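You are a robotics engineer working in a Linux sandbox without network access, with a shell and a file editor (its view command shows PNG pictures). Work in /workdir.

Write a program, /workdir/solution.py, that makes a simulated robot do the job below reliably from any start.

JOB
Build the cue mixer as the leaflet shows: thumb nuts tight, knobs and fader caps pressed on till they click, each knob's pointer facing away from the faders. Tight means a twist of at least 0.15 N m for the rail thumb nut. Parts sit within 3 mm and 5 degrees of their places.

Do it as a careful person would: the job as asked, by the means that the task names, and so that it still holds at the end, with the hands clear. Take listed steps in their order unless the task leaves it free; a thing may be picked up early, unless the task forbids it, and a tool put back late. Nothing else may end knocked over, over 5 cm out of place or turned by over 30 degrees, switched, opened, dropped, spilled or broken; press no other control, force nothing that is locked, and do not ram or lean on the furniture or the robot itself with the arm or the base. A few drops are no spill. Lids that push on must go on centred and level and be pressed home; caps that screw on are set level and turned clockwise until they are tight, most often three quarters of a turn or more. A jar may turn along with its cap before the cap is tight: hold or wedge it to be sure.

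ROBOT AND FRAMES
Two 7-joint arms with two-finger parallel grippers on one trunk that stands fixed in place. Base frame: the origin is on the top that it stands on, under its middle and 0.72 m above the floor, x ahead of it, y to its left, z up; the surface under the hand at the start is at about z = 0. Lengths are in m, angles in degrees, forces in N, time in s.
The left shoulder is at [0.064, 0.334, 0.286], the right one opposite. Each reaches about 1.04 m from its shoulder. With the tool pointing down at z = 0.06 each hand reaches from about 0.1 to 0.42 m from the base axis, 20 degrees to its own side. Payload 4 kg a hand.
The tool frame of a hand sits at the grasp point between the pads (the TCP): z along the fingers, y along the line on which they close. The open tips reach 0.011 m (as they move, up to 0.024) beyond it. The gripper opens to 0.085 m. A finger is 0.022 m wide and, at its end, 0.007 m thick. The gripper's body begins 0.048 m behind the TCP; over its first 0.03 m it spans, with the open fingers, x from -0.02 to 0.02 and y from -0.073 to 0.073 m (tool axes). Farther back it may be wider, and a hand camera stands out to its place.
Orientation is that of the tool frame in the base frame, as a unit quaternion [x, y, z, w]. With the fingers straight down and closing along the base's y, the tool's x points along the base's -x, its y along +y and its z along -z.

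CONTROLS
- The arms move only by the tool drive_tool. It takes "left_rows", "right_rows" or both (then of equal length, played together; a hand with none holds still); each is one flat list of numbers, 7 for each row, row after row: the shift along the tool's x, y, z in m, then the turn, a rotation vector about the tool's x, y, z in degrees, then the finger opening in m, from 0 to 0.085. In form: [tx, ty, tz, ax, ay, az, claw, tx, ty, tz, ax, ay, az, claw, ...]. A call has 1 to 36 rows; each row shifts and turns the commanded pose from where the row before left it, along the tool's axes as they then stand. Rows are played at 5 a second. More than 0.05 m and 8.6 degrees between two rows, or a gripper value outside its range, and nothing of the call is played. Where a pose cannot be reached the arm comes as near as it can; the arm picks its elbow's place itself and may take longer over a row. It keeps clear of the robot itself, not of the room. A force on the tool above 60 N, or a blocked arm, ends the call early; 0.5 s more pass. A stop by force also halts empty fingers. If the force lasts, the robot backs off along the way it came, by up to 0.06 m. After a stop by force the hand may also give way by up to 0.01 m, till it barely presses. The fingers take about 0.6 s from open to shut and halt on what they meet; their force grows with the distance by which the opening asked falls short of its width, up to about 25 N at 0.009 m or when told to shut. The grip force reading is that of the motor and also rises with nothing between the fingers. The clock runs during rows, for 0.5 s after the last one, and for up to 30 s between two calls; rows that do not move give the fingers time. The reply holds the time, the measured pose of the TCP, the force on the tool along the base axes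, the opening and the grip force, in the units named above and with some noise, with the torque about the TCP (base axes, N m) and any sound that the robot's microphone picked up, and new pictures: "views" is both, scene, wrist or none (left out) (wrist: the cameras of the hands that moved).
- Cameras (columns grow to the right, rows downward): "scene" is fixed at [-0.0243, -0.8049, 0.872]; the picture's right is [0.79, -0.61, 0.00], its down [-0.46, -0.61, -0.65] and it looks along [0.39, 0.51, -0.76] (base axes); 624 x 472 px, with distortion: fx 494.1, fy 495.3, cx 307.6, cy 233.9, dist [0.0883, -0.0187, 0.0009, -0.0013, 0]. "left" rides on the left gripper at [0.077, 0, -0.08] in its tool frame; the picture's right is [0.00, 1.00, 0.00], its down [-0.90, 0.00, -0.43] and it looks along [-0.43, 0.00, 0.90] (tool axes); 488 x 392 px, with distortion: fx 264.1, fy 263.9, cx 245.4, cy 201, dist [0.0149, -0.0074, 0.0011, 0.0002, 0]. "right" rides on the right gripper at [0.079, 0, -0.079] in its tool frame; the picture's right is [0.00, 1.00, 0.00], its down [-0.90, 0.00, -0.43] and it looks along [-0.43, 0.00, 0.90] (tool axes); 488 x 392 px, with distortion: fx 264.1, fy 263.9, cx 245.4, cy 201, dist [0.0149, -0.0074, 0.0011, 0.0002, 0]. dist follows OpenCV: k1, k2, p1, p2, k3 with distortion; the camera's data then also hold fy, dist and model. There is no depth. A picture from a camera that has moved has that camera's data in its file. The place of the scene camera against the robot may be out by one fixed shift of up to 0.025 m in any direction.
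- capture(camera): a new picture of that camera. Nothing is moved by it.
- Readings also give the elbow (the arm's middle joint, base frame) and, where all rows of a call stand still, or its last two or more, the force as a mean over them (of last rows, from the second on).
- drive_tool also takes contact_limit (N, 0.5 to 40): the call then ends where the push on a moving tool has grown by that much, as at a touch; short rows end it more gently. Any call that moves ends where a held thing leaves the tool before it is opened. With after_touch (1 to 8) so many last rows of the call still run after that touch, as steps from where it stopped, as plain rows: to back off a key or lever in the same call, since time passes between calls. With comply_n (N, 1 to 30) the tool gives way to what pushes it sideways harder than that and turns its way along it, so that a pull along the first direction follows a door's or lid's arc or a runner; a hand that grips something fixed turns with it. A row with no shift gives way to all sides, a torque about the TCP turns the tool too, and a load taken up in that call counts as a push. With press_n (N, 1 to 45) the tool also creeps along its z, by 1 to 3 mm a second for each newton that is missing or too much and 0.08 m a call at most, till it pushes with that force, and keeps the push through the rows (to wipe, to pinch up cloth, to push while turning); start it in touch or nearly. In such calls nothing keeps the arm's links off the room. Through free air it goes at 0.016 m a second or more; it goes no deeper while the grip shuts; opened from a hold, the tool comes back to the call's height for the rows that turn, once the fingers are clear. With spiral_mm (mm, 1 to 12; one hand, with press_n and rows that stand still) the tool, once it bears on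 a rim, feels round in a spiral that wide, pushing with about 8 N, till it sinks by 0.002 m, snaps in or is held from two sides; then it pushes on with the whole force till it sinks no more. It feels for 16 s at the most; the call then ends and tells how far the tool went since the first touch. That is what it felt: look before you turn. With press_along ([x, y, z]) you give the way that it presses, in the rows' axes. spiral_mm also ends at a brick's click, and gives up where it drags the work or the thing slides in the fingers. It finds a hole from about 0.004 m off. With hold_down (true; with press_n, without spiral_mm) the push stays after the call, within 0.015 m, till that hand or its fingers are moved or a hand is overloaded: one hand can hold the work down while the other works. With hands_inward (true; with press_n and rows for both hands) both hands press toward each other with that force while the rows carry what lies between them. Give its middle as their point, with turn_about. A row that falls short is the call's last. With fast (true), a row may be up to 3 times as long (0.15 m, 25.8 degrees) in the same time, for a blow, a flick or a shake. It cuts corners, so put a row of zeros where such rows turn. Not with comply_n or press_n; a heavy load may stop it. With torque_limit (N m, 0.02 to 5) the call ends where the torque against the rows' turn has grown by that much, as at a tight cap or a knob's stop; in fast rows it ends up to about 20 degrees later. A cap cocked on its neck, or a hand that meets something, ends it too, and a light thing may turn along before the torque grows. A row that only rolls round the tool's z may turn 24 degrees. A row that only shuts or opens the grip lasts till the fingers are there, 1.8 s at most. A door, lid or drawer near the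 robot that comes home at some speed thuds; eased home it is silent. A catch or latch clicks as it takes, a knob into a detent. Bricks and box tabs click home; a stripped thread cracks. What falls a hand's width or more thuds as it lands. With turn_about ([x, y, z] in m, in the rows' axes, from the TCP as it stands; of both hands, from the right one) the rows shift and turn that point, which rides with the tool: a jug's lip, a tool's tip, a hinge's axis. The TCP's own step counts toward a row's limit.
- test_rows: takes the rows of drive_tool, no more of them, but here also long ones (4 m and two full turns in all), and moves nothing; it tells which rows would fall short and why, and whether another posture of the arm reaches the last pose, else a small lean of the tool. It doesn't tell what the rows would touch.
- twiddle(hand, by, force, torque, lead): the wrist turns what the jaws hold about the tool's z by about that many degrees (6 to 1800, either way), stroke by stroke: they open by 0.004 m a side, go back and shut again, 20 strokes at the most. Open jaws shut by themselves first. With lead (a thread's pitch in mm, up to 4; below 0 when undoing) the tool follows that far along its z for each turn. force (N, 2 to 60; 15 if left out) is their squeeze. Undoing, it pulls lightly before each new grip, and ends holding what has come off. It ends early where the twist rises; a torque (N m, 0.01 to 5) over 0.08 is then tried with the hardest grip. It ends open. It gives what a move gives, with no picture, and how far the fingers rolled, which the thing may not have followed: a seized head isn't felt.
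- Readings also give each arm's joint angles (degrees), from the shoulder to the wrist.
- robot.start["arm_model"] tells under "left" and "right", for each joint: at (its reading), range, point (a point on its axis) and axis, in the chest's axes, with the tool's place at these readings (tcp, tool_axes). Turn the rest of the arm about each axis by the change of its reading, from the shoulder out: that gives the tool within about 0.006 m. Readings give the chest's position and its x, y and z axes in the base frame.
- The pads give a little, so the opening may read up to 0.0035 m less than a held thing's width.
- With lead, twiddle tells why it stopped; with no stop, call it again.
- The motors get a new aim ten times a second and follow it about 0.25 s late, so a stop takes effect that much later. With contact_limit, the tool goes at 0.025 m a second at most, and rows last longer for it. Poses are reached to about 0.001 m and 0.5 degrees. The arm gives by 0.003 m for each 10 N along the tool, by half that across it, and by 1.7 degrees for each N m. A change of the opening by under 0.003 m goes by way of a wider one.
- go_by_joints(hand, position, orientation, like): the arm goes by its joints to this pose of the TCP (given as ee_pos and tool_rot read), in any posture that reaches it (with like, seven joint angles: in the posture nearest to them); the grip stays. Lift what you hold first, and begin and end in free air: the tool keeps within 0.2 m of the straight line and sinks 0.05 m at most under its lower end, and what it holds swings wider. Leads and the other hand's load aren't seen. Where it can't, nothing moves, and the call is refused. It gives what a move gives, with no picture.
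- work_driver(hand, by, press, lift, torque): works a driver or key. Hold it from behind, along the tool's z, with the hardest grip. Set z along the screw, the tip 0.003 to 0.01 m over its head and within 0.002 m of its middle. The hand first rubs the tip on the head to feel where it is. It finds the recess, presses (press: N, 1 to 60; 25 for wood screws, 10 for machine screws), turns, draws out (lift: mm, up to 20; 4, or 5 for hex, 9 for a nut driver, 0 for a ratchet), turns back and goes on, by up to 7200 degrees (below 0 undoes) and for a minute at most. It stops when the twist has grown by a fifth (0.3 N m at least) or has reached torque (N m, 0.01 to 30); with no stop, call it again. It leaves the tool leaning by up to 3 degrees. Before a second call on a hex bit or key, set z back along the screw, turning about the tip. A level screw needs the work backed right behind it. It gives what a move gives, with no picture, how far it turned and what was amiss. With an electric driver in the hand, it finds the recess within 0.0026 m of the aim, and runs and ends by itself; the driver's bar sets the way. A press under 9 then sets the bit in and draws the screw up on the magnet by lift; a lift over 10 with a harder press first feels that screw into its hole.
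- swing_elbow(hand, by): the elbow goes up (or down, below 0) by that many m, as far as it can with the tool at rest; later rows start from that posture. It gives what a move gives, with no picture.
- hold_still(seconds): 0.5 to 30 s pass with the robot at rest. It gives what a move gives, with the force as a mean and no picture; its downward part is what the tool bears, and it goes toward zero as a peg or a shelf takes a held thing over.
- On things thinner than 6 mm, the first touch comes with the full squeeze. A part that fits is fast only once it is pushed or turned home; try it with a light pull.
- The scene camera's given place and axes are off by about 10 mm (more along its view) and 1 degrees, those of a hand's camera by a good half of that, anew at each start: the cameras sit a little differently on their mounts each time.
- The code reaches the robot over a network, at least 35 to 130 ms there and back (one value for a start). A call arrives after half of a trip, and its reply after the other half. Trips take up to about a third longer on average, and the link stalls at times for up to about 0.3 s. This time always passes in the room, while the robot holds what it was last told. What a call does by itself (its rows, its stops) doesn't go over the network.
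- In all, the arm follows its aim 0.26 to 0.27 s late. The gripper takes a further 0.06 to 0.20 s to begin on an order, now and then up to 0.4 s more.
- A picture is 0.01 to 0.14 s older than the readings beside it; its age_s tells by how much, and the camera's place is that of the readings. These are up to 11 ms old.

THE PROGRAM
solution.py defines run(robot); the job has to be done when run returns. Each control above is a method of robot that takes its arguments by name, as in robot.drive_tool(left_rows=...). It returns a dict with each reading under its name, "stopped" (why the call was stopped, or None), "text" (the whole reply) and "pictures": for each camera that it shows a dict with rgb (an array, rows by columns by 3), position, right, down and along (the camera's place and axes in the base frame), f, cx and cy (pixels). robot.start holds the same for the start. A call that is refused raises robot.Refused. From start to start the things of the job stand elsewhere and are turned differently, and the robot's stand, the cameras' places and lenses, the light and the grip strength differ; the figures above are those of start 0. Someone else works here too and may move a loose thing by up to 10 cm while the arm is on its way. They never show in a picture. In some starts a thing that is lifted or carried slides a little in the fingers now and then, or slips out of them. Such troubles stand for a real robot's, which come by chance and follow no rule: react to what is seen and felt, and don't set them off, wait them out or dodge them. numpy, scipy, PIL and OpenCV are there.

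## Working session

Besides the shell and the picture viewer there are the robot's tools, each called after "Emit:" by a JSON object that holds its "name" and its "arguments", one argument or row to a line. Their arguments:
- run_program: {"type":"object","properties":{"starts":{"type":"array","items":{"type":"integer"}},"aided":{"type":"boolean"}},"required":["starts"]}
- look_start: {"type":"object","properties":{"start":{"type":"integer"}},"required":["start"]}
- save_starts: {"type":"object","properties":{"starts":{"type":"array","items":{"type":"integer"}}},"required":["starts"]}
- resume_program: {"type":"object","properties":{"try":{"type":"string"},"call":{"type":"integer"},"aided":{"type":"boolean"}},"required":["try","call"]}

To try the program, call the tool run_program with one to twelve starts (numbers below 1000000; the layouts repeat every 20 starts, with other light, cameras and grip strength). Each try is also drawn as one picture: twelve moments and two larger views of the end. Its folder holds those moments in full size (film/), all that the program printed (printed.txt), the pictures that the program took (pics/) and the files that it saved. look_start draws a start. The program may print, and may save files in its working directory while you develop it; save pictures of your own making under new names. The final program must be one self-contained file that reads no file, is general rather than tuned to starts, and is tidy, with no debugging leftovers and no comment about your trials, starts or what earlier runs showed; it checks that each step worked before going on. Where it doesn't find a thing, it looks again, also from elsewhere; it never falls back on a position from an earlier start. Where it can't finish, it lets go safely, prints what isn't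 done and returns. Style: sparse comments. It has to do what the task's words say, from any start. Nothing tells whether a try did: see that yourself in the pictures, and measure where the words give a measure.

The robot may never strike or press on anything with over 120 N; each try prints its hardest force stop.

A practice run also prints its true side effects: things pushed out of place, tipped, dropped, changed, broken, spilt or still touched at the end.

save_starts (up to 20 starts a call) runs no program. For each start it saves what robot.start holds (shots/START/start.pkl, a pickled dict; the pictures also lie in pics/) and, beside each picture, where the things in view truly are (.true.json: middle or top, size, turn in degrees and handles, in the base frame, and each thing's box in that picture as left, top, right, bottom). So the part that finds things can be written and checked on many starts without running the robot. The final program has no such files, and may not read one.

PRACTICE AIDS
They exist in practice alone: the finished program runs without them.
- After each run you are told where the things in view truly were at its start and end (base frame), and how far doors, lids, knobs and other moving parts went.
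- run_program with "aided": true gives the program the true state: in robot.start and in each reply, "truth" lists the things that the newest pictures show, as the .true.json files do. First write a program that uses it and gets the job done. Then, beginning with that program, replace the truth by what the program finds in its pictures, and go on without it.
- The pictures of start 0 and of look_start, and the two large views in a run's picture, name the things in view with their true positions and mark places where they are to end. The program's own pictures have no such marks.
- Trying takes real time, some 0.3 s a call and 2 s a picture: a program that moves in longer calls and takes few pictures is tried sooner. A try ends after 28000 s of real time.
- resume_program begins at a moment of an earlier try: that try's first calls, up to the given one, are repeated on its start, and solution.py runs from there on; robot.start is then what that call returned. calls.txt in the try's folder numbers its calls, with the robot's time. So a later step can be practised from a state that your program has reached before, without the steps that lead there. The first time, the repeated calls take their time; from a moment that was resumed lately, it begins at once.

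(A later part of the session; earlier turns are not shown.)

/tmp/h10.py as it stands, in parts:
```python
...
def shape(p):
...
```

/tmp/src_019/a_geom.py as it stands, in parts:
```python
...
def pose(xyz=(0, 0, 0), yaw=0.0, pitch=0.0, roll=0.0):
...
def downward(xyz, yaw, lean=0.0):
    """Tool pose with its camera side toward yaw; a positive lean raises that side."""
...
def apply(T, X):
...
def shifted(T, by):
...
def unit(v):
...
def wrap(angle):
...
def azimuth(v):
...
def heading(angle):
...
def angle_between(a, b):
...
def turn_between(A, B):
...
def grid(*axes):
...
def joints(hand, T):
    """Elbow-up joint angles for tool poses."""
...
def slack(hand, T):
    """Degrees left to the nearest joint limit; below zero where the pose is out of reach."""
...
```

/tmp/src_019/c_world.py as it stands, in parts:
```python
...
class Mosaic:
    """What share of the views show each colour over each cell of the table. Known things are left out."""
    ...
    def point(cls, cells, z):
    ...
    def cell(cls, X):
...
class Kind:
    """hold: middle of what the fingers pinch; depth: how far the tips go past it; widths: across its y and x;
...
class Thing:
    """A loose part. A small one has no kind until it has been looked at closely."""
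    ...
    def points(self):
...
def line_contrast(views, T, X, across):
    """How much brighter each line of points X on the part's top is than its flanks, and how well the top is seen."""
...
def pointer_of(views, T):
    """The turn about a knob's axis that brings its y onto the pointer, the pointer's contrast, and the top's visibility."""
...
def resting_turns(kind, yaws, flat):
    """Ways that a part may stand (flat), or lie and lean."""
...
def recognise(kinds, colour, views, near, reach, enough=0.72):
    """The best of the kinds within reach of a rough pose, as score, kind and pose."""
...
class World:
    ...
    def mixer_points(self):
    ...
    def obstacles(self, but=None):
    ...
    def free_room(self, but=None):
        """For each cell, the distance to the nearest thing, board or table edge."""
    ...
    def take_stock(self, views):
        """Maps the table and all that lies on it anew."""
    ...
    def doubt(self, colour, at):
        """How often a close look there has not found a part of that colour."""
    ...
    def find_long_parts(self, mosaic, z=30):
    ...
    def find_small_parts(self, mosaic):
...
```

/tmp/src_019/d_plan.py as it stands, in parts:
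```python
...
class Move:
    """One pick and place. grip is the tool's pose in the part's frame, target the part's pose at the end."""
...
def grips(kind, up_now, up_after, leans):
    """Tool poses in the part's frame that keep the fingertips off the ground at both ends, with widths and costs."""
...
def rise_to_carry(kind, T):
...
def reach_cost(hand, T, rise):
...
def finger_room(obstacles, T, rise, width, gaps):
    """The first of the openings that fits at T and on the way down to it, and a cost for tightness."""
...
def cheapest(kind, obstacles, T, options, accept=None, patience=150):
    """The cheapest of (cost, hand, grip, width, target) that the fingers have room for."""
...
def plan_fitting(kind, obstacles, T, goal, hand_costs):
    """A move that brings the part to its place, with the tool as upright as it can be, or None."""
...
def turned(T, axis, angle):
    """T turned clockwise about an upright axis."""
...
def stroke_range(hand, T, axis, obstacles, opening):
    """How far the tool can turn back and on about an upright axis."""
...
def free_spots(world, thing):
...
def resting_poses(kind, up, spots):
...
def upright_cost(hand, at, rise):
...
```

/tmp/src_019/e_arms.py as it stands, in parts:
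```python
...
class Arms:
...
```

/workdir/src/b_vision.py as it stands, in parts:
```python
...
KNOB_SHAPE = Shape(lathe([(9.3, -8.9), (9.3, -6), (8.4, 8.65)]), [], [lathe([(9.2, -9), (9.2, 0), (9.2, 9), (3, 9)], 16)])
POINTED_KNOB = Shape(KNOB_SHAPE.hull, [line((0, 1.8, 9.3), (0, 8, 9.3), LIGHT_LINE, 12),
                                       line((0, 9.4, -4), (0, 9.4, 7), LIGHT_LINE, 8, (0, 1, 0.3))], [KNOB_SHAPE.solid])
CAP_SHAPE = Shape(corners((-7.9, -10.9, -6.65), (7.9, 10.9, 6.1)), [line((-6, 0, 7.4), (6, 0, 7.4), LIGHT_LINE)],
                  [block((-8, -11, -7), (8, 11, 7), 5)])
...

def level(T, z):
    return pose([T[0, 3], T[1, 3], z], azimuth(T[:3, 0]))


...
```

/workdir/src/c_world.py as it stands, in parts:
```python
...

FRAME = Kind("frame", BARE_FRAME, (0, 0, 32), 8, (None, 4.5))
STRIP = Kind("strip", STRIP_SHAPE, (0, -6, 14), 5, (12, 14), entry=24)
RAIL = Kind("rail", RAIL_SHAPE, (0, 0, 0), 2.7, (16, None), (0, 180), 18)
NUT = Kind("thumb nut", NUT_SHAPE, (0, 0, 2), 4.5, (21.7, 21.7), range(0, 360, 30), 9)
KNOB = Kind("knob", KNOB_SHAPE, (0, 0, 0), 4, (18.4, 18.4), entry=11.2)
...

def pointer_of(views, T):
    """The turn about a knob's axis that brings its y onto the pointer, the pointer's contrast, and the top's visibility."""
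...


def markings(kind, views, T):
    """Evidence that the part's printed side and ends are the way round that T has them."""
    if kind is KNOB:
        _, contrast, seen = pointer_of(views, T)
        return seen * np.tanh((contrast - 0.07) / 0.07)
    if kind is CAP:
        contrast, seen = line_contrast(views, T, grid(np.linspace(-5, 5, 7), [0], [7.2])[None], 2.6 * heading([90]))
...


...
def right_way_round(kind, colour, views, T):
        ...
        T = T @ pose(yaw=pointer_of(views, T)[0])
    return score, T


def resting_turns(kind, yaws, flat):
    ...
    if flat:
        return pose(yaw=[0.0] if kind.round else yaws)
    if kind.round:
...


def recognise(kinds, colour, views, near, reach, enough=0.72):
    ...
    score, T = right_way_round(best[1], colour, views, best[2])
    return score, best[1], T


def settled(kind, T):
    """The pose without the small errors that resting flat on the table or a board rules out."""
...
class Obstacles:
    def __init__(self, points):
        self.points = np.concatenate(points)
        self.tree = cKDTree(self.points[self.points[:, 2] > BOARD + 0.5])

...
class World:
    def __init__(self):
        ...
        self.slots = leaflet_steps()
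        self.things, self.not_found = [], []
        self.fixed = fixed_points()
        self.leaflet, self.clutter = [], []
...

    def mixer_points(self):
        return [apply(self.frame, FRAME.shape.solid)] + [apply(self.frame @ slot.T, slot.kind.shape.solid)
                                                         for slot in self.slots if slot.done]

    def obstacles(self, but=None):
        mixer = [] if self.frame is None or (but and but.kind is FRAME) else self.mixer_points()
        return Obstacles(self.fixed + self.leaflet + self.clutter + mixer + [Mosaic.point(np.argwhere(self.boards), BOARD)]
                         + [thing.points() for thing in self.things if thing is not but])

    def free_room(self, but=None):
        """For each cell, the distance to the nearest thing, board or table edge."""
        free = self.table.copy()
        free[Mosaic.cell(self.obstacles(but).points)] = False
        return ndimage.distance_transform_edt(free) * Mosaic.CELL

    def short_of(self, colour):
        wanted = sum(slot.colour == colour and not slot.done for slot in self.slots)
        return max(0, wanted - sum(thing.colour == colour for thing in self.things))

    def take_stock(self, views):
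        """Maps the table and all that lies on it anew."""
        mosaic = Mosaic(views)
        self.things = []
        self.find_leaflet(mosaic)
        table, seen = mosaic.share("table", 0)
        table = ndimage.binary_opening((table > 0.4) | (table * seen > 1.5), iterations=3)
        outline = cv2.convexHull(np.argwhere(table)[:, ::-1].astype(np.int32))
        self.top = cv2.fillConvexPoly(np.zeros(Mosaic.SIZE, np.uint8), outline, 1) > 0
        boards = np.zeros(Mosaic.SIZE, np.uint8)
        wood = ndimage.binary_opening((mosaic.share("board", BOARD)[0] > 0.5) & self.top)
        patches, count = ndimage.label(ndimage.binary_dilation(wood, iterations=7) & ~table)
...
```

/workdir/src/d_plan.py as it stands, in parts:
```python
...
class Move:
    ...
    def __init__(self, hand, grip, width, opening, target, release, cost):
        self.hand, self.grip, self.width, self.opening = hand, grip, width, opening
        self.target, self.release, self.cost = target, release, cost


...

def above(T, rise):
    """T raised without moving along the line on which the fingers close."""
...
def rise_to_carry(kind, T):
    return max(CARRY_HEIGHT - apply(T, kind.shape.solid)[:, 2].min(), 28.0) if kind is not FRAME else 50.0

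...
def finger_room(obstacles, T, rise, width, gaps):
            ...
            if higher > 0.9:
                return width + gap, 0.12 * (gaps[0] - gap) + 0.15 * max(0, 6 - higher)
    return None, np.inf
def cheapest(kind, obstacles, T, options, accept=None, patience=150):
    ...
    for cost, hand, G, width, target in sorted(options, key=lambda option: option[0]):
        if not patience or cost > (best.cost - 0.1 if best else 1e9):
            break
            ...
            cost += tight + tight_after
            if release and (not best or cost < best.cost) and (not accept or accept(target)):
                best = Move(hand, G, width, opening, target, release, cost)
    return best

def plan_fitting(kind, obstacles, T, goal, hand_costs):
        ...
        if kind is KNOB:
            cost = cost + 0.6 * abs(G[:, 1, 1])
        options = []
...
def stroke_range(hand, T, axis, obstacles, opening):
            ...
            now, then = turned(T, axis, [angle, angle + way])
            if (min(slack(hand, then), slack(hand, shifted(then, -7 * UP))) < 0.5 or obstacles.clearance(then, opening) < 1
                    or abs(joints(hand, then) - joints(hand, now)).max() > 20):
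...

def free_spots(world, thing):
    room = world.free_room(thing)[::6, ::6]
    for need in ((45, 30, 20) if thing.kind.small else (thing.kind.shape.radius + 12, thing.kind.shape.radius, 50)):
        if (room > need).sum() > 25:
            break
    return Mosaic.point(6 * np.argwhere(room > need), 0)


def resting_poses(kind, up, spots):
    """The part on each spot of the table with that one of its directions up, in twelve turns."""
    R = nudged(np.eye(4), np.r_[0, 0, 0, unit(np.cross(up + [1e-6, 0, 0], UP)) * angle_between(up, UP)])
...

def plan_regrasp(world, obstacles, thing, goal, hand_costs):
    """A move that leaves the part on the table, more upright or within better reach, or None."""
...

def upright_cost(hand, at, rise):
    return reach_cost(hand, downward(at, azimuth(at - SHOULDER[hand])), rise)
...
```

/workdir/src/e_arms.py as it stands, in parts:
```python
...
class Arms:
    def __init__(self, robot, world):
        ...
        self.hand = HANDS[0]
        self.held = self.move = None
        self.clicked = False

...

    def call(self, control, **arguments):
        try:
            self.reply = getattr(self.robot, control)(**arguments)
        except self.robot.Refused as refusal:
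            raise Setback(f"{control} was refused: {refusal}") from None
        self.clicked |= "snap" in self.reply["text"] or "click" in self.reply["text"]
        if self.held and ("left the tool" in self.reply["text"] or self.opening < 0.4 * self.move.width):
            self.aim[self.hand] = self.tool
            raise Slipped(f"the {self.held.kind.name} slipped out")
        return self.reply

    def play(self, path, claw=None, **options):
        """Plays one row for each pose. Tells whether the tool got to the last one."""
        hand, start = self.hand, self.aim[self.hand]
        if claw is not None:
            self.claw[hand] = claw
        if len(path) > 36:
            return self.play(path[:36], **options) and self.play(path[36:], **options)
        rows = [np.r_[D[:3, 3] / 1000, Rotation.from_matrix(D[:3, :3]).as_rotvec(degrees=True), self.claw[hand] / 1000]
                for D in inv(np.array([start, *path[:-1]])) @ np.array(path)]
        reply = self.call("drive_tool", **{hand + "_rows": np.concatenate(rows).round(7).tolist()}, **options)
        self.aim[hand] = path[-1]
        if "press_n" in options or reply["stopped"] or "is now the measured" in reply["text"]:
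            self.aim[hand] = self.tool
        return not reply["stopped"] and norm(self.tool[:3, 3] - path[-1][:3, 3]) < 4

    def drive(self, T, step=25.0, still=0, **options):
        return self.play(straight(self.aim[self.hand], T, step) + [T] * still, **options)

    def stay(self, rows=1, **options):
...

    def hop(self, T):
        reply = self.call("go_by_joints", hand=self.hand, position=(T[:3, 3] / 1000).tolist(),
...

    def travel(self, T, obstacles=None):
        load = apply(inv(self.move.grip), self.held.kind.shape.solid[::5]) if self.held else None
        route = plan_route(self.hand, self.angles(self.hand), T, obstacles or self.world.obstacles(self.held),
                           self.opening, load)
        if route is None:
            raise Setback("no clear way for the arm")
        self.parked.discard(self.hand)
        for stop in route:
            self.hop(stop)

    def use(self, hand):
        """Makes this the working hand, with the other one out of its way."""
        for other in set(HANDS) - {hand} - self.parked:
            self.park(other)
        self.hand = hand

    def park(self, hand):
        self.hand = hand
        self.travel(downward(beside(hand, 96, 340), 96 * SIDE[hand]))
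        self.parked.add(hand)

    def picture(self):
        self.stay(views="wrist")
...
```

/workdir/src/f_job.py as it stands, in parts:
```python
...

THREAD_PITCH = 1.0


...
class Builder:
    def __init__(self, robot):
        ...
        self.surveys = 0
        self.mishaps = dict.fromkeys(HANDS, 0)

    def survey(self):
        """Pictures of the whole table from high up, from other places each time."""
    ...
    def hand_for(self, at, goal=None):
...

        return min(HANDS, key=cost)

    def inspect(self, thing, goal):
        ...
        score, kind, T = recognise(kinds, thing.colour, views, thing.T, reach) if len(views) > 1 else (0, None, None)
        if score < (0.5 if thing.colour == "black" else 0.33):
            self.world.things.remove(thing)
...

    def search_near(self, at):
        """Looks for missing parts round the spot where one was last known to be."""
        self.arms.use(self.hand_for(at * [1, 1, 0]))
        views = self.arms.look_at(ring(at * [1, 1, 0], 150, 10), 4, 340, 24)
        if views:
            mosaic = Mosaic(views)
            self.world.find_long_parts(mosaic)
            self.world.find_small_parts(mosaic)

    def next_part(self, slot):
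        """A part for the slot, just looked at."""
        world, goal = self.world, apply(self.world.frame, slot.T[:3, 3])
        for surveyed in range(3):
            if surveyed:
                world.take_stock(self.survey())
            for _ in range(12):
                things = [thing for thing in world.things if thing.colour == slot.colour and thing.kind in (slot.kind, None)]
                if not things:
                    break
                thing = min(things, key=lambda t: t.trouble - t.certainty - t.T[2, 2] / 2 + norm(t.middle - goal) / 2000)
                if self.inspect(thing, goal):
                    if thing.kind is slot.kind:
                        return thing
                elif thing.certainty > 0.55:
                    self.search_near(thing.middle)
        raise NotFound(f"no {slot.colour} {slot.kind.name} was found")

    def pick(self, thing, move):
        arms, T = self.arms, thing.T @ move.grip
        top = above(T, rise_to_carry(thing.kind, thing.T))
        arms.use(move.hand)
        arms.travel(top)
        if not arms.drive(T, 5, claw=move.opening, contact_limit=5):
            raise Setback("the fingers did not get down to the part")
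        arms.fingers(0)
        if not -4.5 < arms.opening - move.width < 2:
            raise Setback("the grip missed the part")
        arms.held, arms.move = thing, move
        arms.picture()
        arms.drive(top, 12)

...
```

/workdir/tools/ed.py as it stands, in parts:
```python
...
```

```bash
cd /workdir && cat > /tmp/e2.py <<'EOF'
exec(open('tools/ed.py').read())
between(B,'POINTED_KNOB =','CAP_SHAPE =','''POINTER = Shape(None, [line((0, 1.2, 9.7), (0, 8.6, 9.7), LIGHT_LINE, 12),
                       line((0, 9.4, -4), (0, 9.4, 7), LIGHT_LINE, 8, (0, 1, 0.3))], [KNOB_SHAPE.solid])
''')
sub(B,'''def level(T, z):
    return pose([T[0, 3], T[1, 3], z], azimuth(T[:3, 0]))
''','''def refit_frame(views, frame, windows, reach):
    T, quality = refine(FRAME_TRIM, TINTS["wood"], views, frame, windows, (reach, reach, 0.01, 0.01, 0.01, reach / 4))
    return quality, pose([T[0, 3], T[1, 3], 0], azimuth(T[:3, 0]))
''')
sub(C,'''FRAME = Kind("frame", BARE_FRAME, (0, 0, 32), 8, (None, 4.5))\n''','')
sub(C,'(0, 0, 2), 4.5, (21.7, 21.7)','(0, 0, 2.5), 5, (21.7, 21.7)')
sub(C,'FRAME.shape.solid','BARE_FRAME.solid')
sub(C,'[] if self.frame is None or (but and but.kind is FRAME) else','[] if self.frame is None else')
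sub(C,'''def markings(kind''','''def aligned_pointer(colour, views, T):
    """The knob's pose turned so that its y lies on the stripe over its top and side, and how clear that stripe is."""
    m, turns, total = POINTER.marks, T @ pose(yaw=np.arange(0, 360, 3.0)), 0.0
    for view in views:
        on, a, b = (log_colour(view.sample(view.project(apply(turns, m[:, :3] + [s, 0, 0]))).min(2)) for s in (0, 2.3, -2.3))
        facing = (unit(apply(inv(turns), view.eye)[:, None] - m[:, :3]) * m[:, 6:9]).sum(2) > 0.3
        total += (np.tanh((on - np.maximum(a, b)) / 0.2).clip(-0.2) * facing).mean(1) / len(views)
    total = ndimage.gaussian_filter1d(total, 1, mode="wrap")
    T = turns[total.argmax()]
    fit = refine(POINTER, TINTS[colour], views, T, (2, 1.5, 1.5), (1.2, 1.2, 0.3, 0.1, 0.1, 20), T)[0]
    return T @ pose(yaw=azimuth(T[:3, :3].T @ fit[:3, 0])), total.max()


def markings(kind''')
sub(C,'''    if kind is KNOB:
        T = T @ pose(yaw=pointer_of(views, T)[0])
    return score, T
''','''    return score, T
''')
between(C,'def pointer_of','def aligned_pointer','')
sub(C,'''        _, contrast, seen = pointer_of(views, T)
        return seen * np.tanh((contrast - 0.07) / 0.07)''','''        angles = np.arange(0, 360, 4.0)
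        spokes = heading(angles + 90)[:, None] * np.linspace(2, 7, 7)[:, None] + 9.2 * UP
        contrast, seen = line_contrast(views, T, spokes, 2.6 * heading(angles))
        return seen * np.tanh((contrast.max() - 0.07) / 0.07)''')
sub(C,'''        return pose(yaw=[0.0] if kind.round else yaws)''','''        return pose(roll=[0, 180]) if kind is NUT else pose(yaw=[0.0] if kind.round else yaws)''')
sub(C,'''    return score, best[1], T


def settled''','''    T = settled(best[1], T)
    return score, best[1], aligned_pointer(colour, views, T)[0] if best[1] is KNOB else T


def pose_in_hand(thing, view, T):
    """The pose of a held part that may have slid in the fingers, or None if it does not show there."""
    kind, best = thing.kind, (0.45 + 0.35 * (thing.kind is KNOB), None)
    free = (0.1, 0.3, 4, 0.1, 0.1, 0.1) if kind.small else (1.5, 0.4, 4, 0.3, 4, 0.5)
    for drop in np.arange(-1.5, 10, 1.5):
        S, quality = refine(kind.shape, TINTS[thing.colour], [view], shifted(T, -drop * UP),
                            (2, 2, 1.5) if kind.small else (5, 3, 2, 1.5, 1.5), free, view.tool)
        if kind is KNOB:
            S, stripe = aligned_pointer(thing.colour, [view], S)
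            quality = (quality + stripe) * (stripe > 0.3)
        best = max(best, (quality - 0.015 * norm(S[:3, 3] - T[:3, 3]), S), key=lambda fit: fit[0])
    return best[1]


def sits_right(slot, views, frame):
    kind, goal = slot.kind, frame @ slot.T
    T, quality = refine(kind.shape, TINTS[slot.colour], views, goal, (2, 2, 1.5, 1.5), (3, 3, 3) + (0.5 if kind.small else 3,) * 3)
    return quality > 0.3 and norm(T[:3, 3] - goal[:3, 3]) < 2.6 and turn_between(T, goal) < (4 if kind.small else 2.2)


def settled''')
sub(C,'''    def __init__(self, points):
        self.points = np.concatenate(points)
''','''    def __init__(self, points, shunned):
        self.points, self.shunned = np.concatenate(points), shunned
''')
sub(C,'''[thing.points() for thing in self.things if thing is not but])''','''[thing.points() for thing in self.things if thing is not but], self.shunned)''')
sub(C,'''        self.things, self.not_found = [], []
''','''        self.things, self.not_found, self.shunned = [], [], []
''')
between(C,'    def free_room','    def short_of','''    def free_room(self, but=None):
        """For each cell, the distance to the nearest thing, board or table edge."""
        free = self.table.copy()
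        free[Mosaic.cell(self.obstacles(but).points)] = False
        return ndimage.distance_transform_edt(free) * Mosaic.CELL

    def outlying(self, X):
        """How far each point lies outside the part of the table that the big things span; below zero inside it."""
        known = np.concatenate(self.mixer_points() + self.leaflet + self.fixed[:2] + [Mosaic.point(np.argwhere(self.boards), 0)])
        outline = cv2.convexHull(known[known[:, 2] < 40, :2].astype(np.float32))
        return -np.array([cv2.pointPolygonTest(outline, (x, y), True) for x, y, _ in X])

    def on_mixer(self, at):
        return (abs(apply(inv(self.frame), at)[:2]) < [135, 108]).all()

    def is_fitted(self, kind, at):
        """Whether a part seen there is one that is in its place already."""
        return any(slot.done and slot.kind.small == kind.small and norm(apply(self.frame, slot.T[:3, 3]) - at) < 9
                   for slot in self.slots)

''')
open(C,'a').write('''
    def find_on_mixer(self, slot, views):
        """Adds the likeliest part for the slot that lies loose on or against the mixer."""
        kind, colour = slot.kind, slot.colour
        step, tile, heights = (3, 48, np.arange(46, 62, 3)) if kind.small else (5, 70, np.arange(25, 71, 7.5))
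        turns = resting_turns(kind, np.arange(0, 180, 18 if kind.small else 4), True)
        if kind.small:
            turns = np.concatenate([turns, resting_turns(kind, np.arange(0, 180, 30), False)[::3 if kind.round else 1]])
        span = np.arange(-tile / 2, tile / 2, step)
        found = []
        for middle in apply(self.frame, tile * grid(np.arange(-2.5, 3), np.arange(-2, 3), [0])):
            found += search(kind.shape, TINTS[colour], views, middle + grid(span, span, heights), turns, step, 2)
        found = [T for _, T in sorted(found, key=lambda fit: -fit[0]) if not self.is_fitted(kind, T[:3, 3])]
        best = (0.36, None)
        for near in [self.frame @ slot.T] + found[:8]:
            score, _, T = recognise([kind], colour, views, near, 6 if kind.small else 16)
            if score > best[0] and not self.is_fitted(kind, T[:3, 3]):
                best = max(best, (score / (1 + 0.3 * self.doubt(colour, T[:3, 3])), T), key=lambda fit: fit[0])
        if best[1] is not None and all(norm(thing.middle - best[1][:3, 3]) > 9 for thing in self.things):
            self.things.append(Thing(kind, colour, best[1], 0.5))
''')
EOF
python3 /tmp/e2.py
cat > /tmp/r1.py <<'EOF'
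import sys; sys.path.insert(0,'/workdir/tools')
from dev import *
res={}
for f in sys.argv[1:]:
  for d in dataset(f):
    k=KN.get(d['kind']); kinds,reach=([k],20) if k in (STRIP,RAIL) else (SMALL_KINDS[d['colour']],12)
    s,k,T=recognise(kinds,d['colour'],d['views'],d['T'],reach); x=d['truth']; ok=s>=(.5 if d['colour']=='black' else .33)
    if not x:
        res.setdefault('none',[]).append([s,0,0,0]); continue
    if not ok: print('MISS',d['run'],d['a'],x['name'],x['tilt'],round(s,2)); continue
    e=norm(T[:3,3]-np.array(x['centre'])*1000); dt=angle_between(T[:3,2],UP)-x['tilt']; dy=wrap(azimuth(T[:3,0])-x['yaw']) if x['tilt']<20 and k is not NUT else 0
    if k in(RAIL,CAP): dy=wrap(2*dy)/2
    res.setdefault(k.name,[]).append([s,e,abs(dt),abs(dy)])
    if e>1.6 or abs(dt)>5 or abs(dy)>2.5 or k.name not in x['name']: print('BAD',d['run'],d['a'],x['name'],k.name,x['tilt'],np.array([s,e,dt,dy]))
for k,r in res.items(): print(k,len(r),'min',np.min(r,0)[0].round(2),'median',np.median(r,0),'max',np.max(r,0))
EOF
time python3 /tmp/r1.py data/d19.pkl data/d17.pkl
cat > /tmp/r2.py <<'EOF'
import sys; sys.path.insert(0,'/workdir/tools')
from dev import *
res={}
for h in dataset(sys.argv[1]):
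    k=KN[h['kind']]; v=h['views'][-1]; T=v.tool@inv(h['grip']); L=[x for x in v.truth if norm(np.array(x['centre'])*1000-T[:3,3])<14]
    P=np.array(L[0]['centre'])*1000 if L else T[:3,3]; S=pose_in_hand(Thing(k,h['colour'],T),v,T)
    if S is None: print('none',h['run'],v.i,k.name); continue
    res.setdefault(k.name,[]).append(np.r_[v.tool[:3,:3].T@(S[:3,3]-P),angle_between(S[:3,2],T[:3,2]),wrap(azimuth(S[:3,0])-L[0]['yaw']) if L and k is KNOB else 0])
for k,r in res.items(): r=np.array(r); print(k,len(r),'mean',r.mean(0),'sd',r.std(0),'max',abs(r).max(0))
EOF
python3 /tmp/r2.py data/h19.pkl; python3 - <<'EOF'
import sys; sys.path.insert(0,'/workdir/src')
import rec
R=rec.load('/workdir/runs/019_start42')
for i in (838,1966): print(R[i-1][2]['right_ee_pos'],R[i][1]['position'],R[i][2]['right_ee_pos'],R[i][2]['stopped'],R[i][2]['right_opening'],R[i][2]['time_s']-R[i-1][2]['time_s'])
EOF
```

```text
BAD 019_start41 513 vocal knob knob 0 [0.83 0.62 0.   3.19]
BAD 017_start41 69 guitar knob knob 0 [ 0.8   0.89  0.   -3.9 ]
BAD 017_start41 93 rail thumb nut thumb nut 51 [0.57 1.09 9.89 0.  ]
BAD 017_start41 112 guitar knob knob 0 [0.83 0.34 0.   4.04]
strip 36 min 0.67 median [0.75 0.41 0.   0.16] max [0.79 1.2  0.41 0.54]
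rail 16 min 0.67 median [0.71 0.54 0.   0.04] max [0.76 1.13 1.8  0.09]
thumb nut 54 min 0.57 median [0.75 0.6  0.   0.  ] max [0.85 1.24 9.89 0.  ]
knob 40 min 0.51 median [0.84 0.4  0.   0.4 ] max [0.9  1.16 0.   4.04]
none 64 min 0.0 median [0.82 0.   0.   0.  ] max [0.98 0.   0.   0.  ]
strip 20 mean [0.04 0.19 0.04 0.59 0.  ] sd [0.55 0.34 0.29 0.41 0.  ] max [1.01 0.89 0.68 1.38 0.  ]
rail 8 mean [-0.4   0.25  0.65  0.82  0.  ] sd [0.46 0.36 0.89 0.9  0.  ] max [1.13 0.88 1.92 3.07 0.  ]
thumb nut 15 mean [-0.09  0.24 -0.25  0.02  0.  ] sd [0.63 0.45 1.   0.01 0.  ] max [1.48 0.97 2.63 0.03 0.  ]
knob 17 mean [ 0.03  0.13 -0.55  0.   -0.55] sd [0.5  0.26 0.67 0.   1.13] max [1.12 0.49 2.17 0.01 3.35]
fader cap 19 mean [ 0.02  0.16 -0.96  0.01  0.  ] sd [0.28 0.24 0.79 0.   0.  ] max [1.14 0.72 2.22 0.01 0.  ]
[0.3762, -0.775, 0.1064] [0.33186539096922724, -0.28072841663706133, 0.1072] [0.4249, -0.3985, 0.109] stopped (right hand): the held thing left the tool; the commanded pose is now the measured one 0.0001 4.7000000000000455
[0.2896, -0.3832, 0.1056] [0.26947109129897084, -0.6860962970772225, 0.10539539137410672] [0.2728, -0.68, 0.1053] stopped (right hand): the held thing left the tool; the commanded pose is now the measured one 0.0001 3.100000000000364
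real	0m48.326s
user	0m47.682s
sys	0m0.604s
```

```bash
cd /workdir && cat > /tmp/h12.py <<'EOF'
import sys; sys.path.insert(0,'/workdir/tools')
from dev import *
S=[]
for d in dataset('data/d19.pkl')+dataset('data/d17.pkl'):
    if d['truth'] and 'knob' in d['truth']['name'] and d['truth']['tilt']<5:
        s,k,T=recognise([KNOB],d['colour'],d['views'],d['T'],12); S.append((d['views'],TINTS[d['colour']],T,d['truth']['yaw']))
def ev(p):
    r0,r1,zt,ra,f,fz,n=p; sh=Shape(None,[line((0,r0,zt),(0,r1,zt),LIGHT_LINE,12),line((0,ra,-4),(0,ra,7),LIGHT_LINE,n,(0,1,fz))],[KNOB_SHAPE.solid])
    e=np.array([wrap(azimuth(refine(sh,t,V,T,(2,1.5,1.5),(f,f,.3,.1,.1,20),T)[0][:3,0])-y) for V,t,T,y in S]); return e.std().round(2),abs(e).max().round(1)
for p in [(1.2,8.6,9.7,9.4,1.2,.3,8),(1.2,8.6,9.7,9.4,.1,.3,8),(1.2,8.6,9.7,9.4,.1,0,8),(1.2,8.6,9.7,9.4,1.2,0,8),(1.2,8.6,9.7,9.4,.3,0,8),(1.2,8.6,9.7,9.4,.3,-.2,8),(1.5,8,9.4,9.4,.1,0,8),(1.5,8,9.4,9.4,.3,0,8),(1.5,8,9.4,9.4,1.2,0,8),(1.5,7.5,9.4,9.4,.1,0,1),(1.5,7.5,9.4,9.4,1.2,0,1)]: print(p,*ev(p))
EOF
python3 /tmp/h12.py
```

```text
(1.2, 8.6, 9.7, 9.4, 1.2, 0.3, 8) 1.33 4.1
(1.2, 8.6, 9.7, 9.4, 0.1, 0.3, 8) 0.58 1.5
(1.2, 8.6, 9.7, 9.4, 0.1, 0, 8) 0.51 1.2
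(1.2, 8.6, 9.7, 9.4, 1.2, 0, 8) 0.59 1.5
(1.2, 8.6, 9.7, 9.4, 0.3, 0, 8) 0.72 1.9
(1.2, 8.6, 9.7, 9.4, 0.3, -0.2, 8) 0.59 1.7
(1.5, 8, 9.4, 9.4, 0.1, 0, 8) 0.57 1.6
(1.5, 8, 9.4, 9.4, 0.3, 0, 8) 0.8 2.3
(1.5, 8, 9.4, 9.4, 1.2, 0, 8) 0.59 1.7
(1.5, 7.5, 9.4, 9.4, 0.1, 0, 1) 0.46 1.4
(1.5, 7.5, 9.4, 9.4, 1.2, 0, 1) 0.52 1.3
```

```bash
cd /workdir && cat > /tmp/e3.py <<'EOF'
exec(open('tools/ed.py').read())
sub(B,'(0, 1, 0.3))]','(0, 1, 0))]')
sub(C,'''    T = turns[total.argmax()]
    fit = refine(POINTER, TINTS[colour], views, T, (2, 1.5, 1.5), (1.2, 1.2, 0.3, 0.1, 0.1, 20), T)[0]''','''    T, aside = turns[total.argmax()], 1.2 if len(views) == 1 else 0.1
    fit = refine(POINTER, TINTS[colour], views, T, (2, 1.5, 1.5), (aside, aside, 0.3, 0.1, 0.1, 20), T)[0]''')

# planning
sub(D,'''        self.target, self.release, self.cost = target, release, cost
''','''        self.target, self.release, self.cost, self.square = target, release, cost, True
''')
sub(D,'''def above(T, rise):''','''def rough_grips(kind, T):
    """Like grips, but across a small part any way round: good enough to get it out of a tight spot."""
    X = apply(T, kind.shape.solid)
    yaw, lean, aside = grid(np.arange(0, 360, 15), [-20, 0, 20], [-7, -4, 0, 4, 7]).T
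    G = downward(T[:3, 3] + aside[:, None] * heading(yaw), yaw, lean)
    G[:, 2, 3] = np.maximum(T[2, 3] - 4, X[:, 2].min() + 2.2 + 0.19 * abs(lean))
    G[:, :3, 3] -= 24.2 * G[:, :3, 2]
    width = np.ptp(X @ G[:, :3, 1].T, axis=0)
    return inv(T) @ G, width, 0.1 * abs(aside) + 0.2 * width


def above(T, rise):''')
sub(D,', 28.0) if kind is not FRAME else 50.0',', 28.0)')
sub(D,'''                return width + gap, 0.12 * (gaps[0] - gap) + 0.15 * max(0, 6 - higher)''','''                failures = sum(norm(T[:3, 3] - U[:3, 3]) < 50 and turn_between(T, U) < 25 for U in obstacles.shunned)
                return width + gap, 0.12 * (gaps[0] - gap) + 0.15 * max(0, 6 - higher) + 2 * failures''')
sub(D,'cost = cost + 0.6 * abs(G[:, 1, 1])','cost = cost + 0.8 * abs(G[:, 1, 1]) - 0.2 * G[:, 1, 0]')
between(D,'def free_spots','def resting_poses','''def free_spots(world, thing):
    """Places on the table for the part, with costs that keep it in the open and away from the edges."""
    room = world.free_room(thing)[::6, ::6]
    spots, room = Mosaic.point(6 * np.argwhere(room > 18), 0), room[room > 18]
    outlying = world.outlying(spots)
    cost = np.maximum(0, thing.kind.shape.radius + 45 - room) / 20 + np.maximum(0, outlying + 100) / 100
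    return spots[outlying < 30], cost[outlying < 30]


''')
between(D,'def plan_regrasp','def upright_cost','''def righting_cost(kind, T, side):
    """How awkward it is to stand the part up from each of the poses T, in which that side is up."""
    G = grips(kind, side, UP, [-54, -42, 42, 54])[0]
    G = G[abs(G[:, :3, 1] @ side) < 0.1][::3]
    costs = [reach_cost(hand, T @ grip, CARRY_HEIGHT) for hand in HANDS for grip in G]
    return np.min(costs + [np.full(len(T), 2.0)], 0) * 2


def plan_regrasp(world, thing, goal, hand_costs):
    """A move that leaves the part on the table, more upright or within better reach of a goal; or None."""
    kind, T, up = thing.kind, thing.T, thing.T[2, :3]
    obstacles, rise = world.obstacles(thing), rise_to_carry(kind, T)
    spots, onward = free_spots(world, thing)
    onward += abs(norm(spots - thing.middle, axis=1) - 90) / 200
    reach = [hand_costs[hand] + 2 * upright_cost(hand, spots + 40 * UP, 90) for hand in HANDS
             if goal is None or np.isfinite(upright_cost(hand, goal[:3, 3] + 20 * UP, 30))]
    onward += np.min(reach + [np.full(len(spots), 6.0)], 0)
    onward += 3 * (norm(spots - thing.middle, axis=1) < 80) if goal is None else norm(spots - goal[:3, 3], axis=1) / 400
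    best = np.argsort(onward)[:230]
    best = np.r_[best[:30], best[30::5]]
    spots, onward = spots[best], np.repeat(onward[best], 12)
    sides = heading(azimuth(up) * kind.round + np.array([0, 180] if kind is STRIP else [0, 90, 180, 270]))
    rests = [UP] + sorted(sides, key=lambda side: -side @ up) * int(up[2] < 0.7)
    for rest in rests + [up] * kind.small if len(spots) else ():
        targets = resting_poses(kind, rest, spots)
        G, width, cost = rough_grips(kind, T) if rest is up else grips(kind, up, rest, np.arange(-180, 180, 6))
        cost = cost + (angle_between(G[:, :3, 2], -up) / 45) ** 2 + (angle_between(G[:, :3, 2], -rest) / 50) ** 2
        later = onward + (righting_cost(kind, targets, rest) if abs(rest[2]) < 0.5 else 0)
        options = []
        for hand in HANDS if len(G) else ():
            total = cost + hand_costs[hand] + reach_cost(hand, T @ G, rise)
            usable = (i for i in np.argsort(total)[:900] if np.isfinite(total[i])
                      and finger_room(obstacles, T @ G[i], rise, width[i], (4.5,))[0])
            for i in list(itertools.islice(usable, 24))[::2]:
                turn = abs(joints(hand, targets @ G[i]) - joints(hand, T @ G[i])).max(1)
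                each = total[i] + later + turn / 150 + 2 * reach_cost(hand, targets @ G[i], CARRY_HEIGHT)
                options += [(each[j], hand, G[i], width[i], targets[j]) for j in np.flatnonzero(np.isfinite(each))]

        def helps(target):
            return obstacles.distance(apply(target, kind.shape.solid)) > 8 and (
                rest is not UP or goal is None or plan_fitting(kind, obstacles, target, goal, hand_costs))

        move = cheapest(kind, obstacles, T, options, helps, 800)
        if move:
            move.square = rest is not up
            return move
    return None


''')
sub(D,'''            if release and (not best or cost < best.cost) and (not accept or accept(target)):
                best = Move(hand, G, width, opening, target, release, cost)
''','''            if release and (not best or cost < best.cost):
                if not accept or accept(target):
                    best = Move(hand, G, width, opening, target, release, cost)
                else:
                    patience -= 25
''')
sub(D,'if not patience or cost >','if patience <= 0 or cost >')

# arms
sub(E,'''        self.held = self.move = None
''','''        self.held = self.move = self.came_from = None
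''')
between(E,'    def call(self','    def drive(','''    def call(self, control, **arguments):
        self.came_from, was_open = self.tool[:3, 3], self.opening
        try:
            self.reply = getattr(self.robot, control)(**arguments)
        except self.robot.Refused as refusal:
            raise Setback(f"{control} was refused: {refusal}") from None
        self.clicked |= "snap" in self.reply["text"] or "click" in self.reply["text"]
        shut_on_air = was_open - self.opening > 2.5 and self.opening < self.claw[self.hand] + 1
        if self.held and ("left the tool" in self.reply["text"] or shut_on_air or self.opening < 5):
            self.aim[self.hand] = self.tool
            raise Slipped(f"the {self.held.kind.name} slipped out")
        return self.reply

    def play(self, path, claw=None, **options):
        """Plays one row for each pose, with one opening for all or one for each. Tells whether the tool got there."""
        hand = self.hand
        claws = np.broadcast_to(self.claw[hand] if claw is None else claw, len(path))
        if len(path) > 36:
            return self.play(path[:36], claws[:36], **options) and self.play(path[36:], claws[36:], **options)
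        steps = inv(np.array([self.aim[hand], *path[:-1]])) @ np.array(path)
        rows = np.c_[steps[:, :3, 3] / 1000, Rotation.from_matrix(steps[:, :3, :3]).as_rotvec(degrees=True), claws / 1000]
        self.claw[hand] = float(claws[-1])
        reply = self.call("drive_tool", **{hand + "_rows": rows.round(7).ravel().tolist()}, **options)
        self.aim[hand] = path[-1]
        if "press_n" in options or reply["stopped"] or "is now the measured" in reply["text"]:
            self.aim[hand] = self.tool
        return not reply["stopped"] and norm(self.tool[:3, 3] - path[-1][:3, 3]) < 4

''')
sub(E,'''    def hop(self, T):''','''    def press(self, force, rows, **options):
        return self.stay(rows, press_n=force, press_along=(-self.tool[2, :3]).tolist(), **options)

    def hop(self, T):''')
between(E,'    def travel(','    def use(','''    def travel(self, T, obstacles=None):
        load = apply(inv(self.move.grip), self.held.kind.shape.solid[::5]) if self.held else None
        route = plan_route(self.hand, self.angles(self.hand), T, obstacles or self.world.obstacles(self.held),
                           self.opening, load)
        if route is None:
            raise Setback("no clear way for the arm")
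        self.parked.discard(self.hand)
        for stop in route:
            self.hop(stop)

    def hover(self, T, rise):
        """Goes to a place over T, a higher one if need be."""
        try:
            self.travel(above(T, rise))
        except Slipped:
            raise
        except Setback:
            if slack(self.hand, above(T, rise + 50)) < 0:
                raise
            self.travel(above(T, rise + 50))

''')

# job
sub(F,'''THREAD_PITCH = 1.0
''','''THREAD_PITCH, THREAD_TURNS = 1.0, 6
SNUG, TIGHT = 0.1, 0.22
LIGHT_SQUEEZE = 5.0
''')
sub(F,'''        self.mishaps = dict.fromkeys(HANDS, 0)
''','''        self.mishaps = dict.fromkeys(HANDS, 0)
        self.lost_at = []
''')
sub(F,'''        return min(HANDS, key=cost)''','''        return self.arms.hand if self.arms.held else min(HANDS, key=cost)''')
between(F,'        if score < (0.5 if thing','    def search_near','''        if score < (0.45 if thing.colour == "black" else 0.33) or self.world.is_fitted(kind, T[:3, 3]):
            self.world.things.remove(thing)
            self.world.not_found.append((thing.colour, thing.middle))
            return False
        thing.kind, thing.T, thing.certainty = kind, T, 1.0
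        self.world.things = [t for t in self.world.things if t is thing or norm(t.middle - thing.middle) > 12]
        return True

    def look_at_mixer(self, count=3):
        """Pictures of the mixer, by which its pose is brought up to date."""
        arms, world = self.arms, self.world
        for distance in (265, 265, 380, 265):
            arms.use(self.hand_for(world.frame[:3, 3] + 60 * UP))
            views = arms.look_at(apply(world.frame, grid([-125, 0, 125], [-98, 0, 98], [39])), count, distance, 22)
            fits = [refit_frame(views, world.frame, windows, 20) for windows in ((2, 2, 1.5), (9, 5, 3, 2, 1.5, 1.5))]
            if max(quality for quality, _ in fits) < 0.55:
                elsewhere = find_frame(views)
                fits += [] if elsewhere is None else [refit_frame(views, elsewhere, (9, 5, 3, 2, 1.5, 1.5), 20)]
            quality, frame = max(fits, key=lambda fit: fit[0])
            if quality > 0.4:
                moved, world.frame = norm(frame[:3, 3] - world.frame[:3, 3]), frame
                if moved < 25:
                    return views
        raise Setback("the mixer does not show in the pictures")

''')
between(F,'    def search_near',None,'''    def search_near(self, at):
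        """Looks for parts on the table round a spot."""
        self.arms.use(self.hand_for(at * [1, 1, 0]))
        views = self.arms.look_at(ring(at * [1, 1, 0], 150, 10), 4, 340, 24)
        if views:
            mosaic = Mosaic(views)
            self.world.find_long_parts(mosaic)
            self.world.find_small_parts(mosaic)

    def confirmed(self, slot, but=()):
        """A listed part for the slot that a close look bears out, or None."""
        world, goal = self.world, apply(self.world.frame, slot.T[:3, 3])
        for _ in range(10):
            things = [t for t in world.things if t.colour == slot.colour and t.kind in (slot.kind, None) and t not in but]
            if not things:
                break
            thing = min(things, key=lambda t: t.trouble - t.certainty - t.T[2, 2] / 2 + norm(t.middle - goal) / 2000)
            if self.inspect(thing, goal):
                if thing.kind is slot.kind:
                    return thing
            elif thing.certainty > 0.55:
                self.search_near(thing.middle)
        return None

    def searches(self, slot):
        """What ever wider searches for a part bring up. One that has just been lost comes first."""
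        world, known = self.world, list(self.world.things)
        spots, self.lost_at = self.lost_at, []
        for at in spots:
            if any(world.on_mixer(X) for X in ring(at, 80, 8)):
                world.find_on_mixer(slot, self.look_at_mixer(4))
                yield self.confirmed(slot, known)
            self.search_near(at)
            yield self.confirmed(slot, known)
        yield self.confirmed(slot)
        for _ in range(2):
            world.take_stock(self.survey())
            yield self.confirmed(slot)
            world.find_on_mixer(slot, self.look_at_mixer(4))
            yield self.confirmed(slot)
        spots = grid([150, 370, 590], np.arange(-840, 841, 240), [0])
        for at in sorted(spots[world.outlying(spots) < 120], key=lambda X: norm(X - world.frame[:3, 3])):
            self.search_near(at)
            yield self.confirmed(slot)

    def next_part(self, slot):
        for thing in self.searches(slot):
            if thing:
                return thing
        raise NotFound(f"no {slot.colour} {slot.kind.name} was found")

    def grip(self, thing, move):
        arms, T = self.arms, thing.T @ move.grip
        arms.use(move.hand)
        self.world.shunned.append(T)
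        arms.hover(T, rise_to_carry(thing.kind, thing.T))
        if not arms.drive(T, 5, claw=move.opening, contact_limit=5) and norm(arms.tool[:3, 3] - T[:3, 3]) > 1.5:
            raise Setback("the fingers did not get down to the part")
        arms.fingers(move.width - LIGHT_SQUEEZE if thing.kind.small and move.square else 0)
        if not (move.width - 3 if move.square else 12) < arms.opening < move.width + 2:
            raise Setback("the grip missed the part")
        self.world.shunned.pop()
        arms.held, arms.move = thing, move

    def comes_off(self):
        """Lifts the held part, at first with a light pull if it is on the mixer. Tells whether it came along."""
        arms = self.arms
        T = arms.aim[arms.hand]
        part = T @ inv(arms.move.grip)
        if self.world.on_mixer(part[:3, 3]) and not arms.drive(above(T, 20), 1.5, contact_limit=5.5):
            return False
        arms.drive(above(T, rise_to_carry(arms.held.kind, part)), 12)
        return True

    def let_go(self):
        arms, move, thing = self.arms, self.arms.move, self.arms.held
        T = arms.aim[arms.hand]
        arms.held, thing.T = None, arms.tool @ inv(move.grip)
        arms.fingers(move.release)
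        arms.drive(above(T, rise_to_carry(thing.kind, thing.T)), 12)

    def pick(self, thing, move):
        self.grip(thing, move)
        if not self.comes_off():
            self.let_go()
            thing.trouble += 1
            raise Setback(f"the {thing.kind.name} is stuck")

    def set_down(self):
        arms, move = self.arms, self.arms.move
        T = move.target @ move.grip
        self.world.shunned.append(T)
        arms.hover(T, rise_to_carry(arms.held.kind, move.target))
        if arms.drive(above(T, 6), 5, contact_limit=4) and arms.drive(above(T, -6), 1.2, contact_limit=3):
            raise Setback("there is nothing to set the part on")
        if arms.tool[2, 3] > T[2, 3] + 12:
            raise Setback("something is in the way")
        self.world.shunned.pop()
        self.let_go()

    def make_room(self, thing, goal):
        """Moves away the small part that is nearest to this one or to its place."""
        def gap(other):
            return min(norm(thing.points() - other.middle, axis=1).min(), norm(goal[:3, 3] - other.middle))

        for other in sorted(self.world.things, key=gap):
            if other is not thing and other.colour in SMALL_KINDS and gap(other) < 60:
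                if not self.inspect(other, None):
                    return
                move = plan_regrasp(self.world, other, None, self.hand_costs())
                if move:
                    self.pick(other, move)
                    self.set_down()
                    return
        self.world.take_stock(self.survey())
        raise Setback(f"there is no room to grip the {thing.kind.name}")

    def take_part(self, slot):
        """Grips a part for the slot and brings it there, first standing it up or within reach if need be."""
        arms, world, kind = self.arms, self.world, slot.kind
        for _ in range(6):
            thing = self.next_part(slot)
            goal, upright = world.frame @ slot.T, angle_between(thing.T[:3, 2], UP) < (10 if kind.small else 16)
            off = thing.middle - goal[:3, 3]
            started = norm(off[:2]) < 2.5 and off[2] < kind.entry - 1
            move = upright and plan_fitting(kind, world.obstacles(thing), thing.T, goal, self.hand_costs())
            if move and started and turn_between(thing.T, move.target) < 16:
                self.grip(thing, move)
                return
            if move:
                self.pick(thing, move)
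                world.shunned.append(move.target @ move.grip)
                arms.hover(move.target @ move.grip, rise_to_carry(kind, move.target))
                return
            move = plan_regrasp(world, thing, goal, self.hand_costs())
            if move:
                self.pick(thing, move)
                self.set_down()
            else:
                self.make_room(thing, goal)
        raise Setback(f"the {kind.name} could not be stood up")

    def height(self):
        """How far the held part is over its seat."""
        move = self.arms.move
        return (self.arms.tool @ inv(move.grip) - move.target)[2, 3]

    def lower_to(self, height, step):
        move = self.arms.move
        return self.arms.drive(above(move.target @ move.grip, min(height, self.height())), step, contact_limit=3.5)

    def check_hold(self):
        """Allows for a slide of the part in the fingers. Tells whether the mixer still stands where it did."""
        arms, move, thing = self.arms, self.arms.move, self.arms.held
        view = arms.picture()
        expected = view.tool @ inv(move.grip)
        seen = pose_in_hand(thing, view, expected)
        if seen is None:
            raise Setback(f"the {thing.kind.name} is askew in the fingers")
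        if norm(seen[:3, 3] - expected[:3, 3]) < (1.2 if thing.kind is STRIP else 2.5):
            turn = azimuth(expected[:3, :3].T @ seen[:3, 0]) * (thing.kind is KNOB)
            seen = expected @ pose(yaw=turn * np.interp(abs(turn), [3, 7], [0.4, 1]))
        move.grip = inv(seen) @ view.tool
        view.blank(view.clear, apply(seen, thing.kind.shape.solid), 4)
        quality, frame = refit_frame([view], self.world.frame, (2, 2, 1.5), 1)
        return quality > 0.48 and norm((frame @ inv(self.world.frame) @ move.target - move.target)[:3, 3]) < 1.6

    def push_home(self):
        """Brings the held part down on its seat, or a nut to the start of its thread. Tells whether it got there."""
        arms, kind = self.arms, self.arms.held.kind
        entered = {STRIP: 1.2, RAIL: 1.5, NUT: 7.0, KNOB: 7.0, CAP: 3.5}[kind]
        self.lower_to(kind.entry + 3, 2)
        self.lower_to(-2, 1.2 if kind.small else 2)
        if not arms.clicked and self.height() > entered:
            arms.press(8, 4, spiral_mm=4)
        if kind not in (KNOB, CAP):
            return self.height() < entered + 1
        for force in (18, 28):
            if not arms.clicked and self.height() < entered:
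                arms.press(force, 6)
        return arms.clicked

    def insert(self, slot):
        arms, world, move, thing = self.arms, self.world, self.arms.move, self.arms.held
        kind, arms.clicked = slot.kind, False
        arms.fingers(0)
        for attempt in range(3):
            if self.lower_to(kind.entry + 4, 5) and kind is KNOB:
                self.lower_to(6, 1.5)
            if arms.clicked or ((self.check_hold() or attempt) and self.push_home()) or not self.comes_off():
                break
            before = world.frame
            self.look_at_mixer()
            move.target = world.frame @ inv(before) @ move.target
            arms.hover(move.target @ move.grip, rise_to_carry(kind, move.target))
        else:
            raise Setback(f"the {kind.name} did not go on")
        if kind is NUT:
            arms.held, thing.T = None, arms.tool @ inv(move.grip)
            self.screw_down(thing.middle)
            arms.held = thing
        self.let_go()
        world.things.remove(thing)

    def screw_down(self, axis):
        """Runs the nut down with a light grip, stroke by stroke, till a firm grip twice meets the full torque."""
        arms, move = self.arms, self.arms.move
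        start = arms.aim[arms.hand]
        start = shifted(start, (move.target @ move.grip - start)[2, 3] * UP)
        back, on = stroke_range(arms.hand, start, axis, self.world.obstacles(arms.held), move.release)
        fast = angle_between(start[:3, 2], -UP) < 3
        angle = total = 0.0
        stops = 0

        def stroke(to, step, feed):
            angles = np.linspace(angle, to, int(abs(to - angle) // step) + 2)[1:]
            turns_left = np.maximum(THREAD_TURNS - (total + feed * (angles - angle)) / 360, 0)
            return list(shifted(turned(start, axis, angles), THREAD_PITCH * turns_left[:, None] * UP))

        total = 360 * np.clip(THREAD_TURNS - self.height() / THREAD_PITCH, 0, THREAD_TURNS)
        for count in range(150):
            squeeze = 0 if stops else move.width - LIGHT_SQUEEZE
            if on - angle < 25 or not count:
                path = [arms.aim[arms.hand]] + stroke(back, 20 if fast else 8, 0)
                arms.play(path + path[-1:], [move.release] * len(path) + [squeeze], fast=fast)
                angle = back
                arms.aim[arms.hand] = shifted(arms.aim[arms.hand], (arms.tool - arms.aim[arms.hand])[2, 3] * UP)
            arms.fingers(squeeze)
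            before = azimuth(arms.tool[:3, 1])
            if stops:
                arms.play(stroke(min(on, angle + 50), 2, 1), torque_limit=TIGHT)
            else:
                arms.play(stroke(on, 20 if fast else 8, 1), torque_limit=SNUG, fast=fast)
            gone = (before - azimuth(arms.tool[:3, 1]) + 10) % 360 - 10
            angle, total = angle + gone, total + gone
            stops = stops + 1 if "torque" in (arms.reply["stopped"] or "") else 0
            if stops == 3:
                return
            if total > 360 * (THREAD_TURNS + 4):
                break
        raise Setback("the thumb nut did not get tight")

    def free_hand(self, setback):
        """After a setback: puts back what is held, or notes where it was lost, and raises the hand."""
        arms, thing, move = self.arms, self.arms.held, self.arms.move
        if isinstance(setback, Slipped):
            arms.held = None
            self.world.things.remove(thing)
            way = arms.came_from - arms.tool[:3, 3]
            self.lost_at = [arms.tool[:3, 3] + min(back, norm(way)) * unit(way) for back in (60, 300) if back < norm(way) + 150]
        else:
            self.mishaps[arms.hand] += 1
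        if arms.held and move.target is not thing.T and self.comes_off():
            move.target = thing.T
            self.set_down()
        elif arms.held:
            arms.drive(shifted(arms.aim[arms.hand], -arms.tool[2, 3] * UP), 4, contact_limit=4)
            self.let_go()
        else:
            arms.fingers(max(arms.claw[arms.hand], min(arms.opening + 6, 40)))
            arms.drive(shifted(arms.aim[arms.hand], np.clip(150 - arms.tool[2, 3], 15, 90) * UP), 12)

    def fit(self, slot):
        """Puts a part in the slot, trying again in other ways after a setback."""
        self.mishaps, self.world.shunned, setback = dict.fromkeys(HANDS, 0), [], None
        for _ in range(16):
            try:
                if setback:
                    self.free_hand(setback)
                self.take_part(slot)
                self.insert(slot)
                slot.done = True
                return
            except NotFound:
                raise
            except Setback as error:
                setback = error
                print(f"{slot}: {setback}")
        raise setback

    def build(self):
        self.get_ready()
        for _, stage in itertools.groupby(self.world.slots, lambda slot: slot.kind):
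            stage = list(stage)
            for _ in range(3):
                for slot in stage:
                    if not slot.done:
                        self.fit(slot)
                views = self.look_at_mixer()
                amiss = [slot for slot in stage if not sits_right(slot, views, self.world.frame)]
                if not amiss:
                    break
''')
sub(D,'slack(hand, shifted(then, -7 * UP))','slack(hand, shifted(then, 7 * UP))')
EOF
python3 /tmp/e3.py
```

```text
(no output)
```

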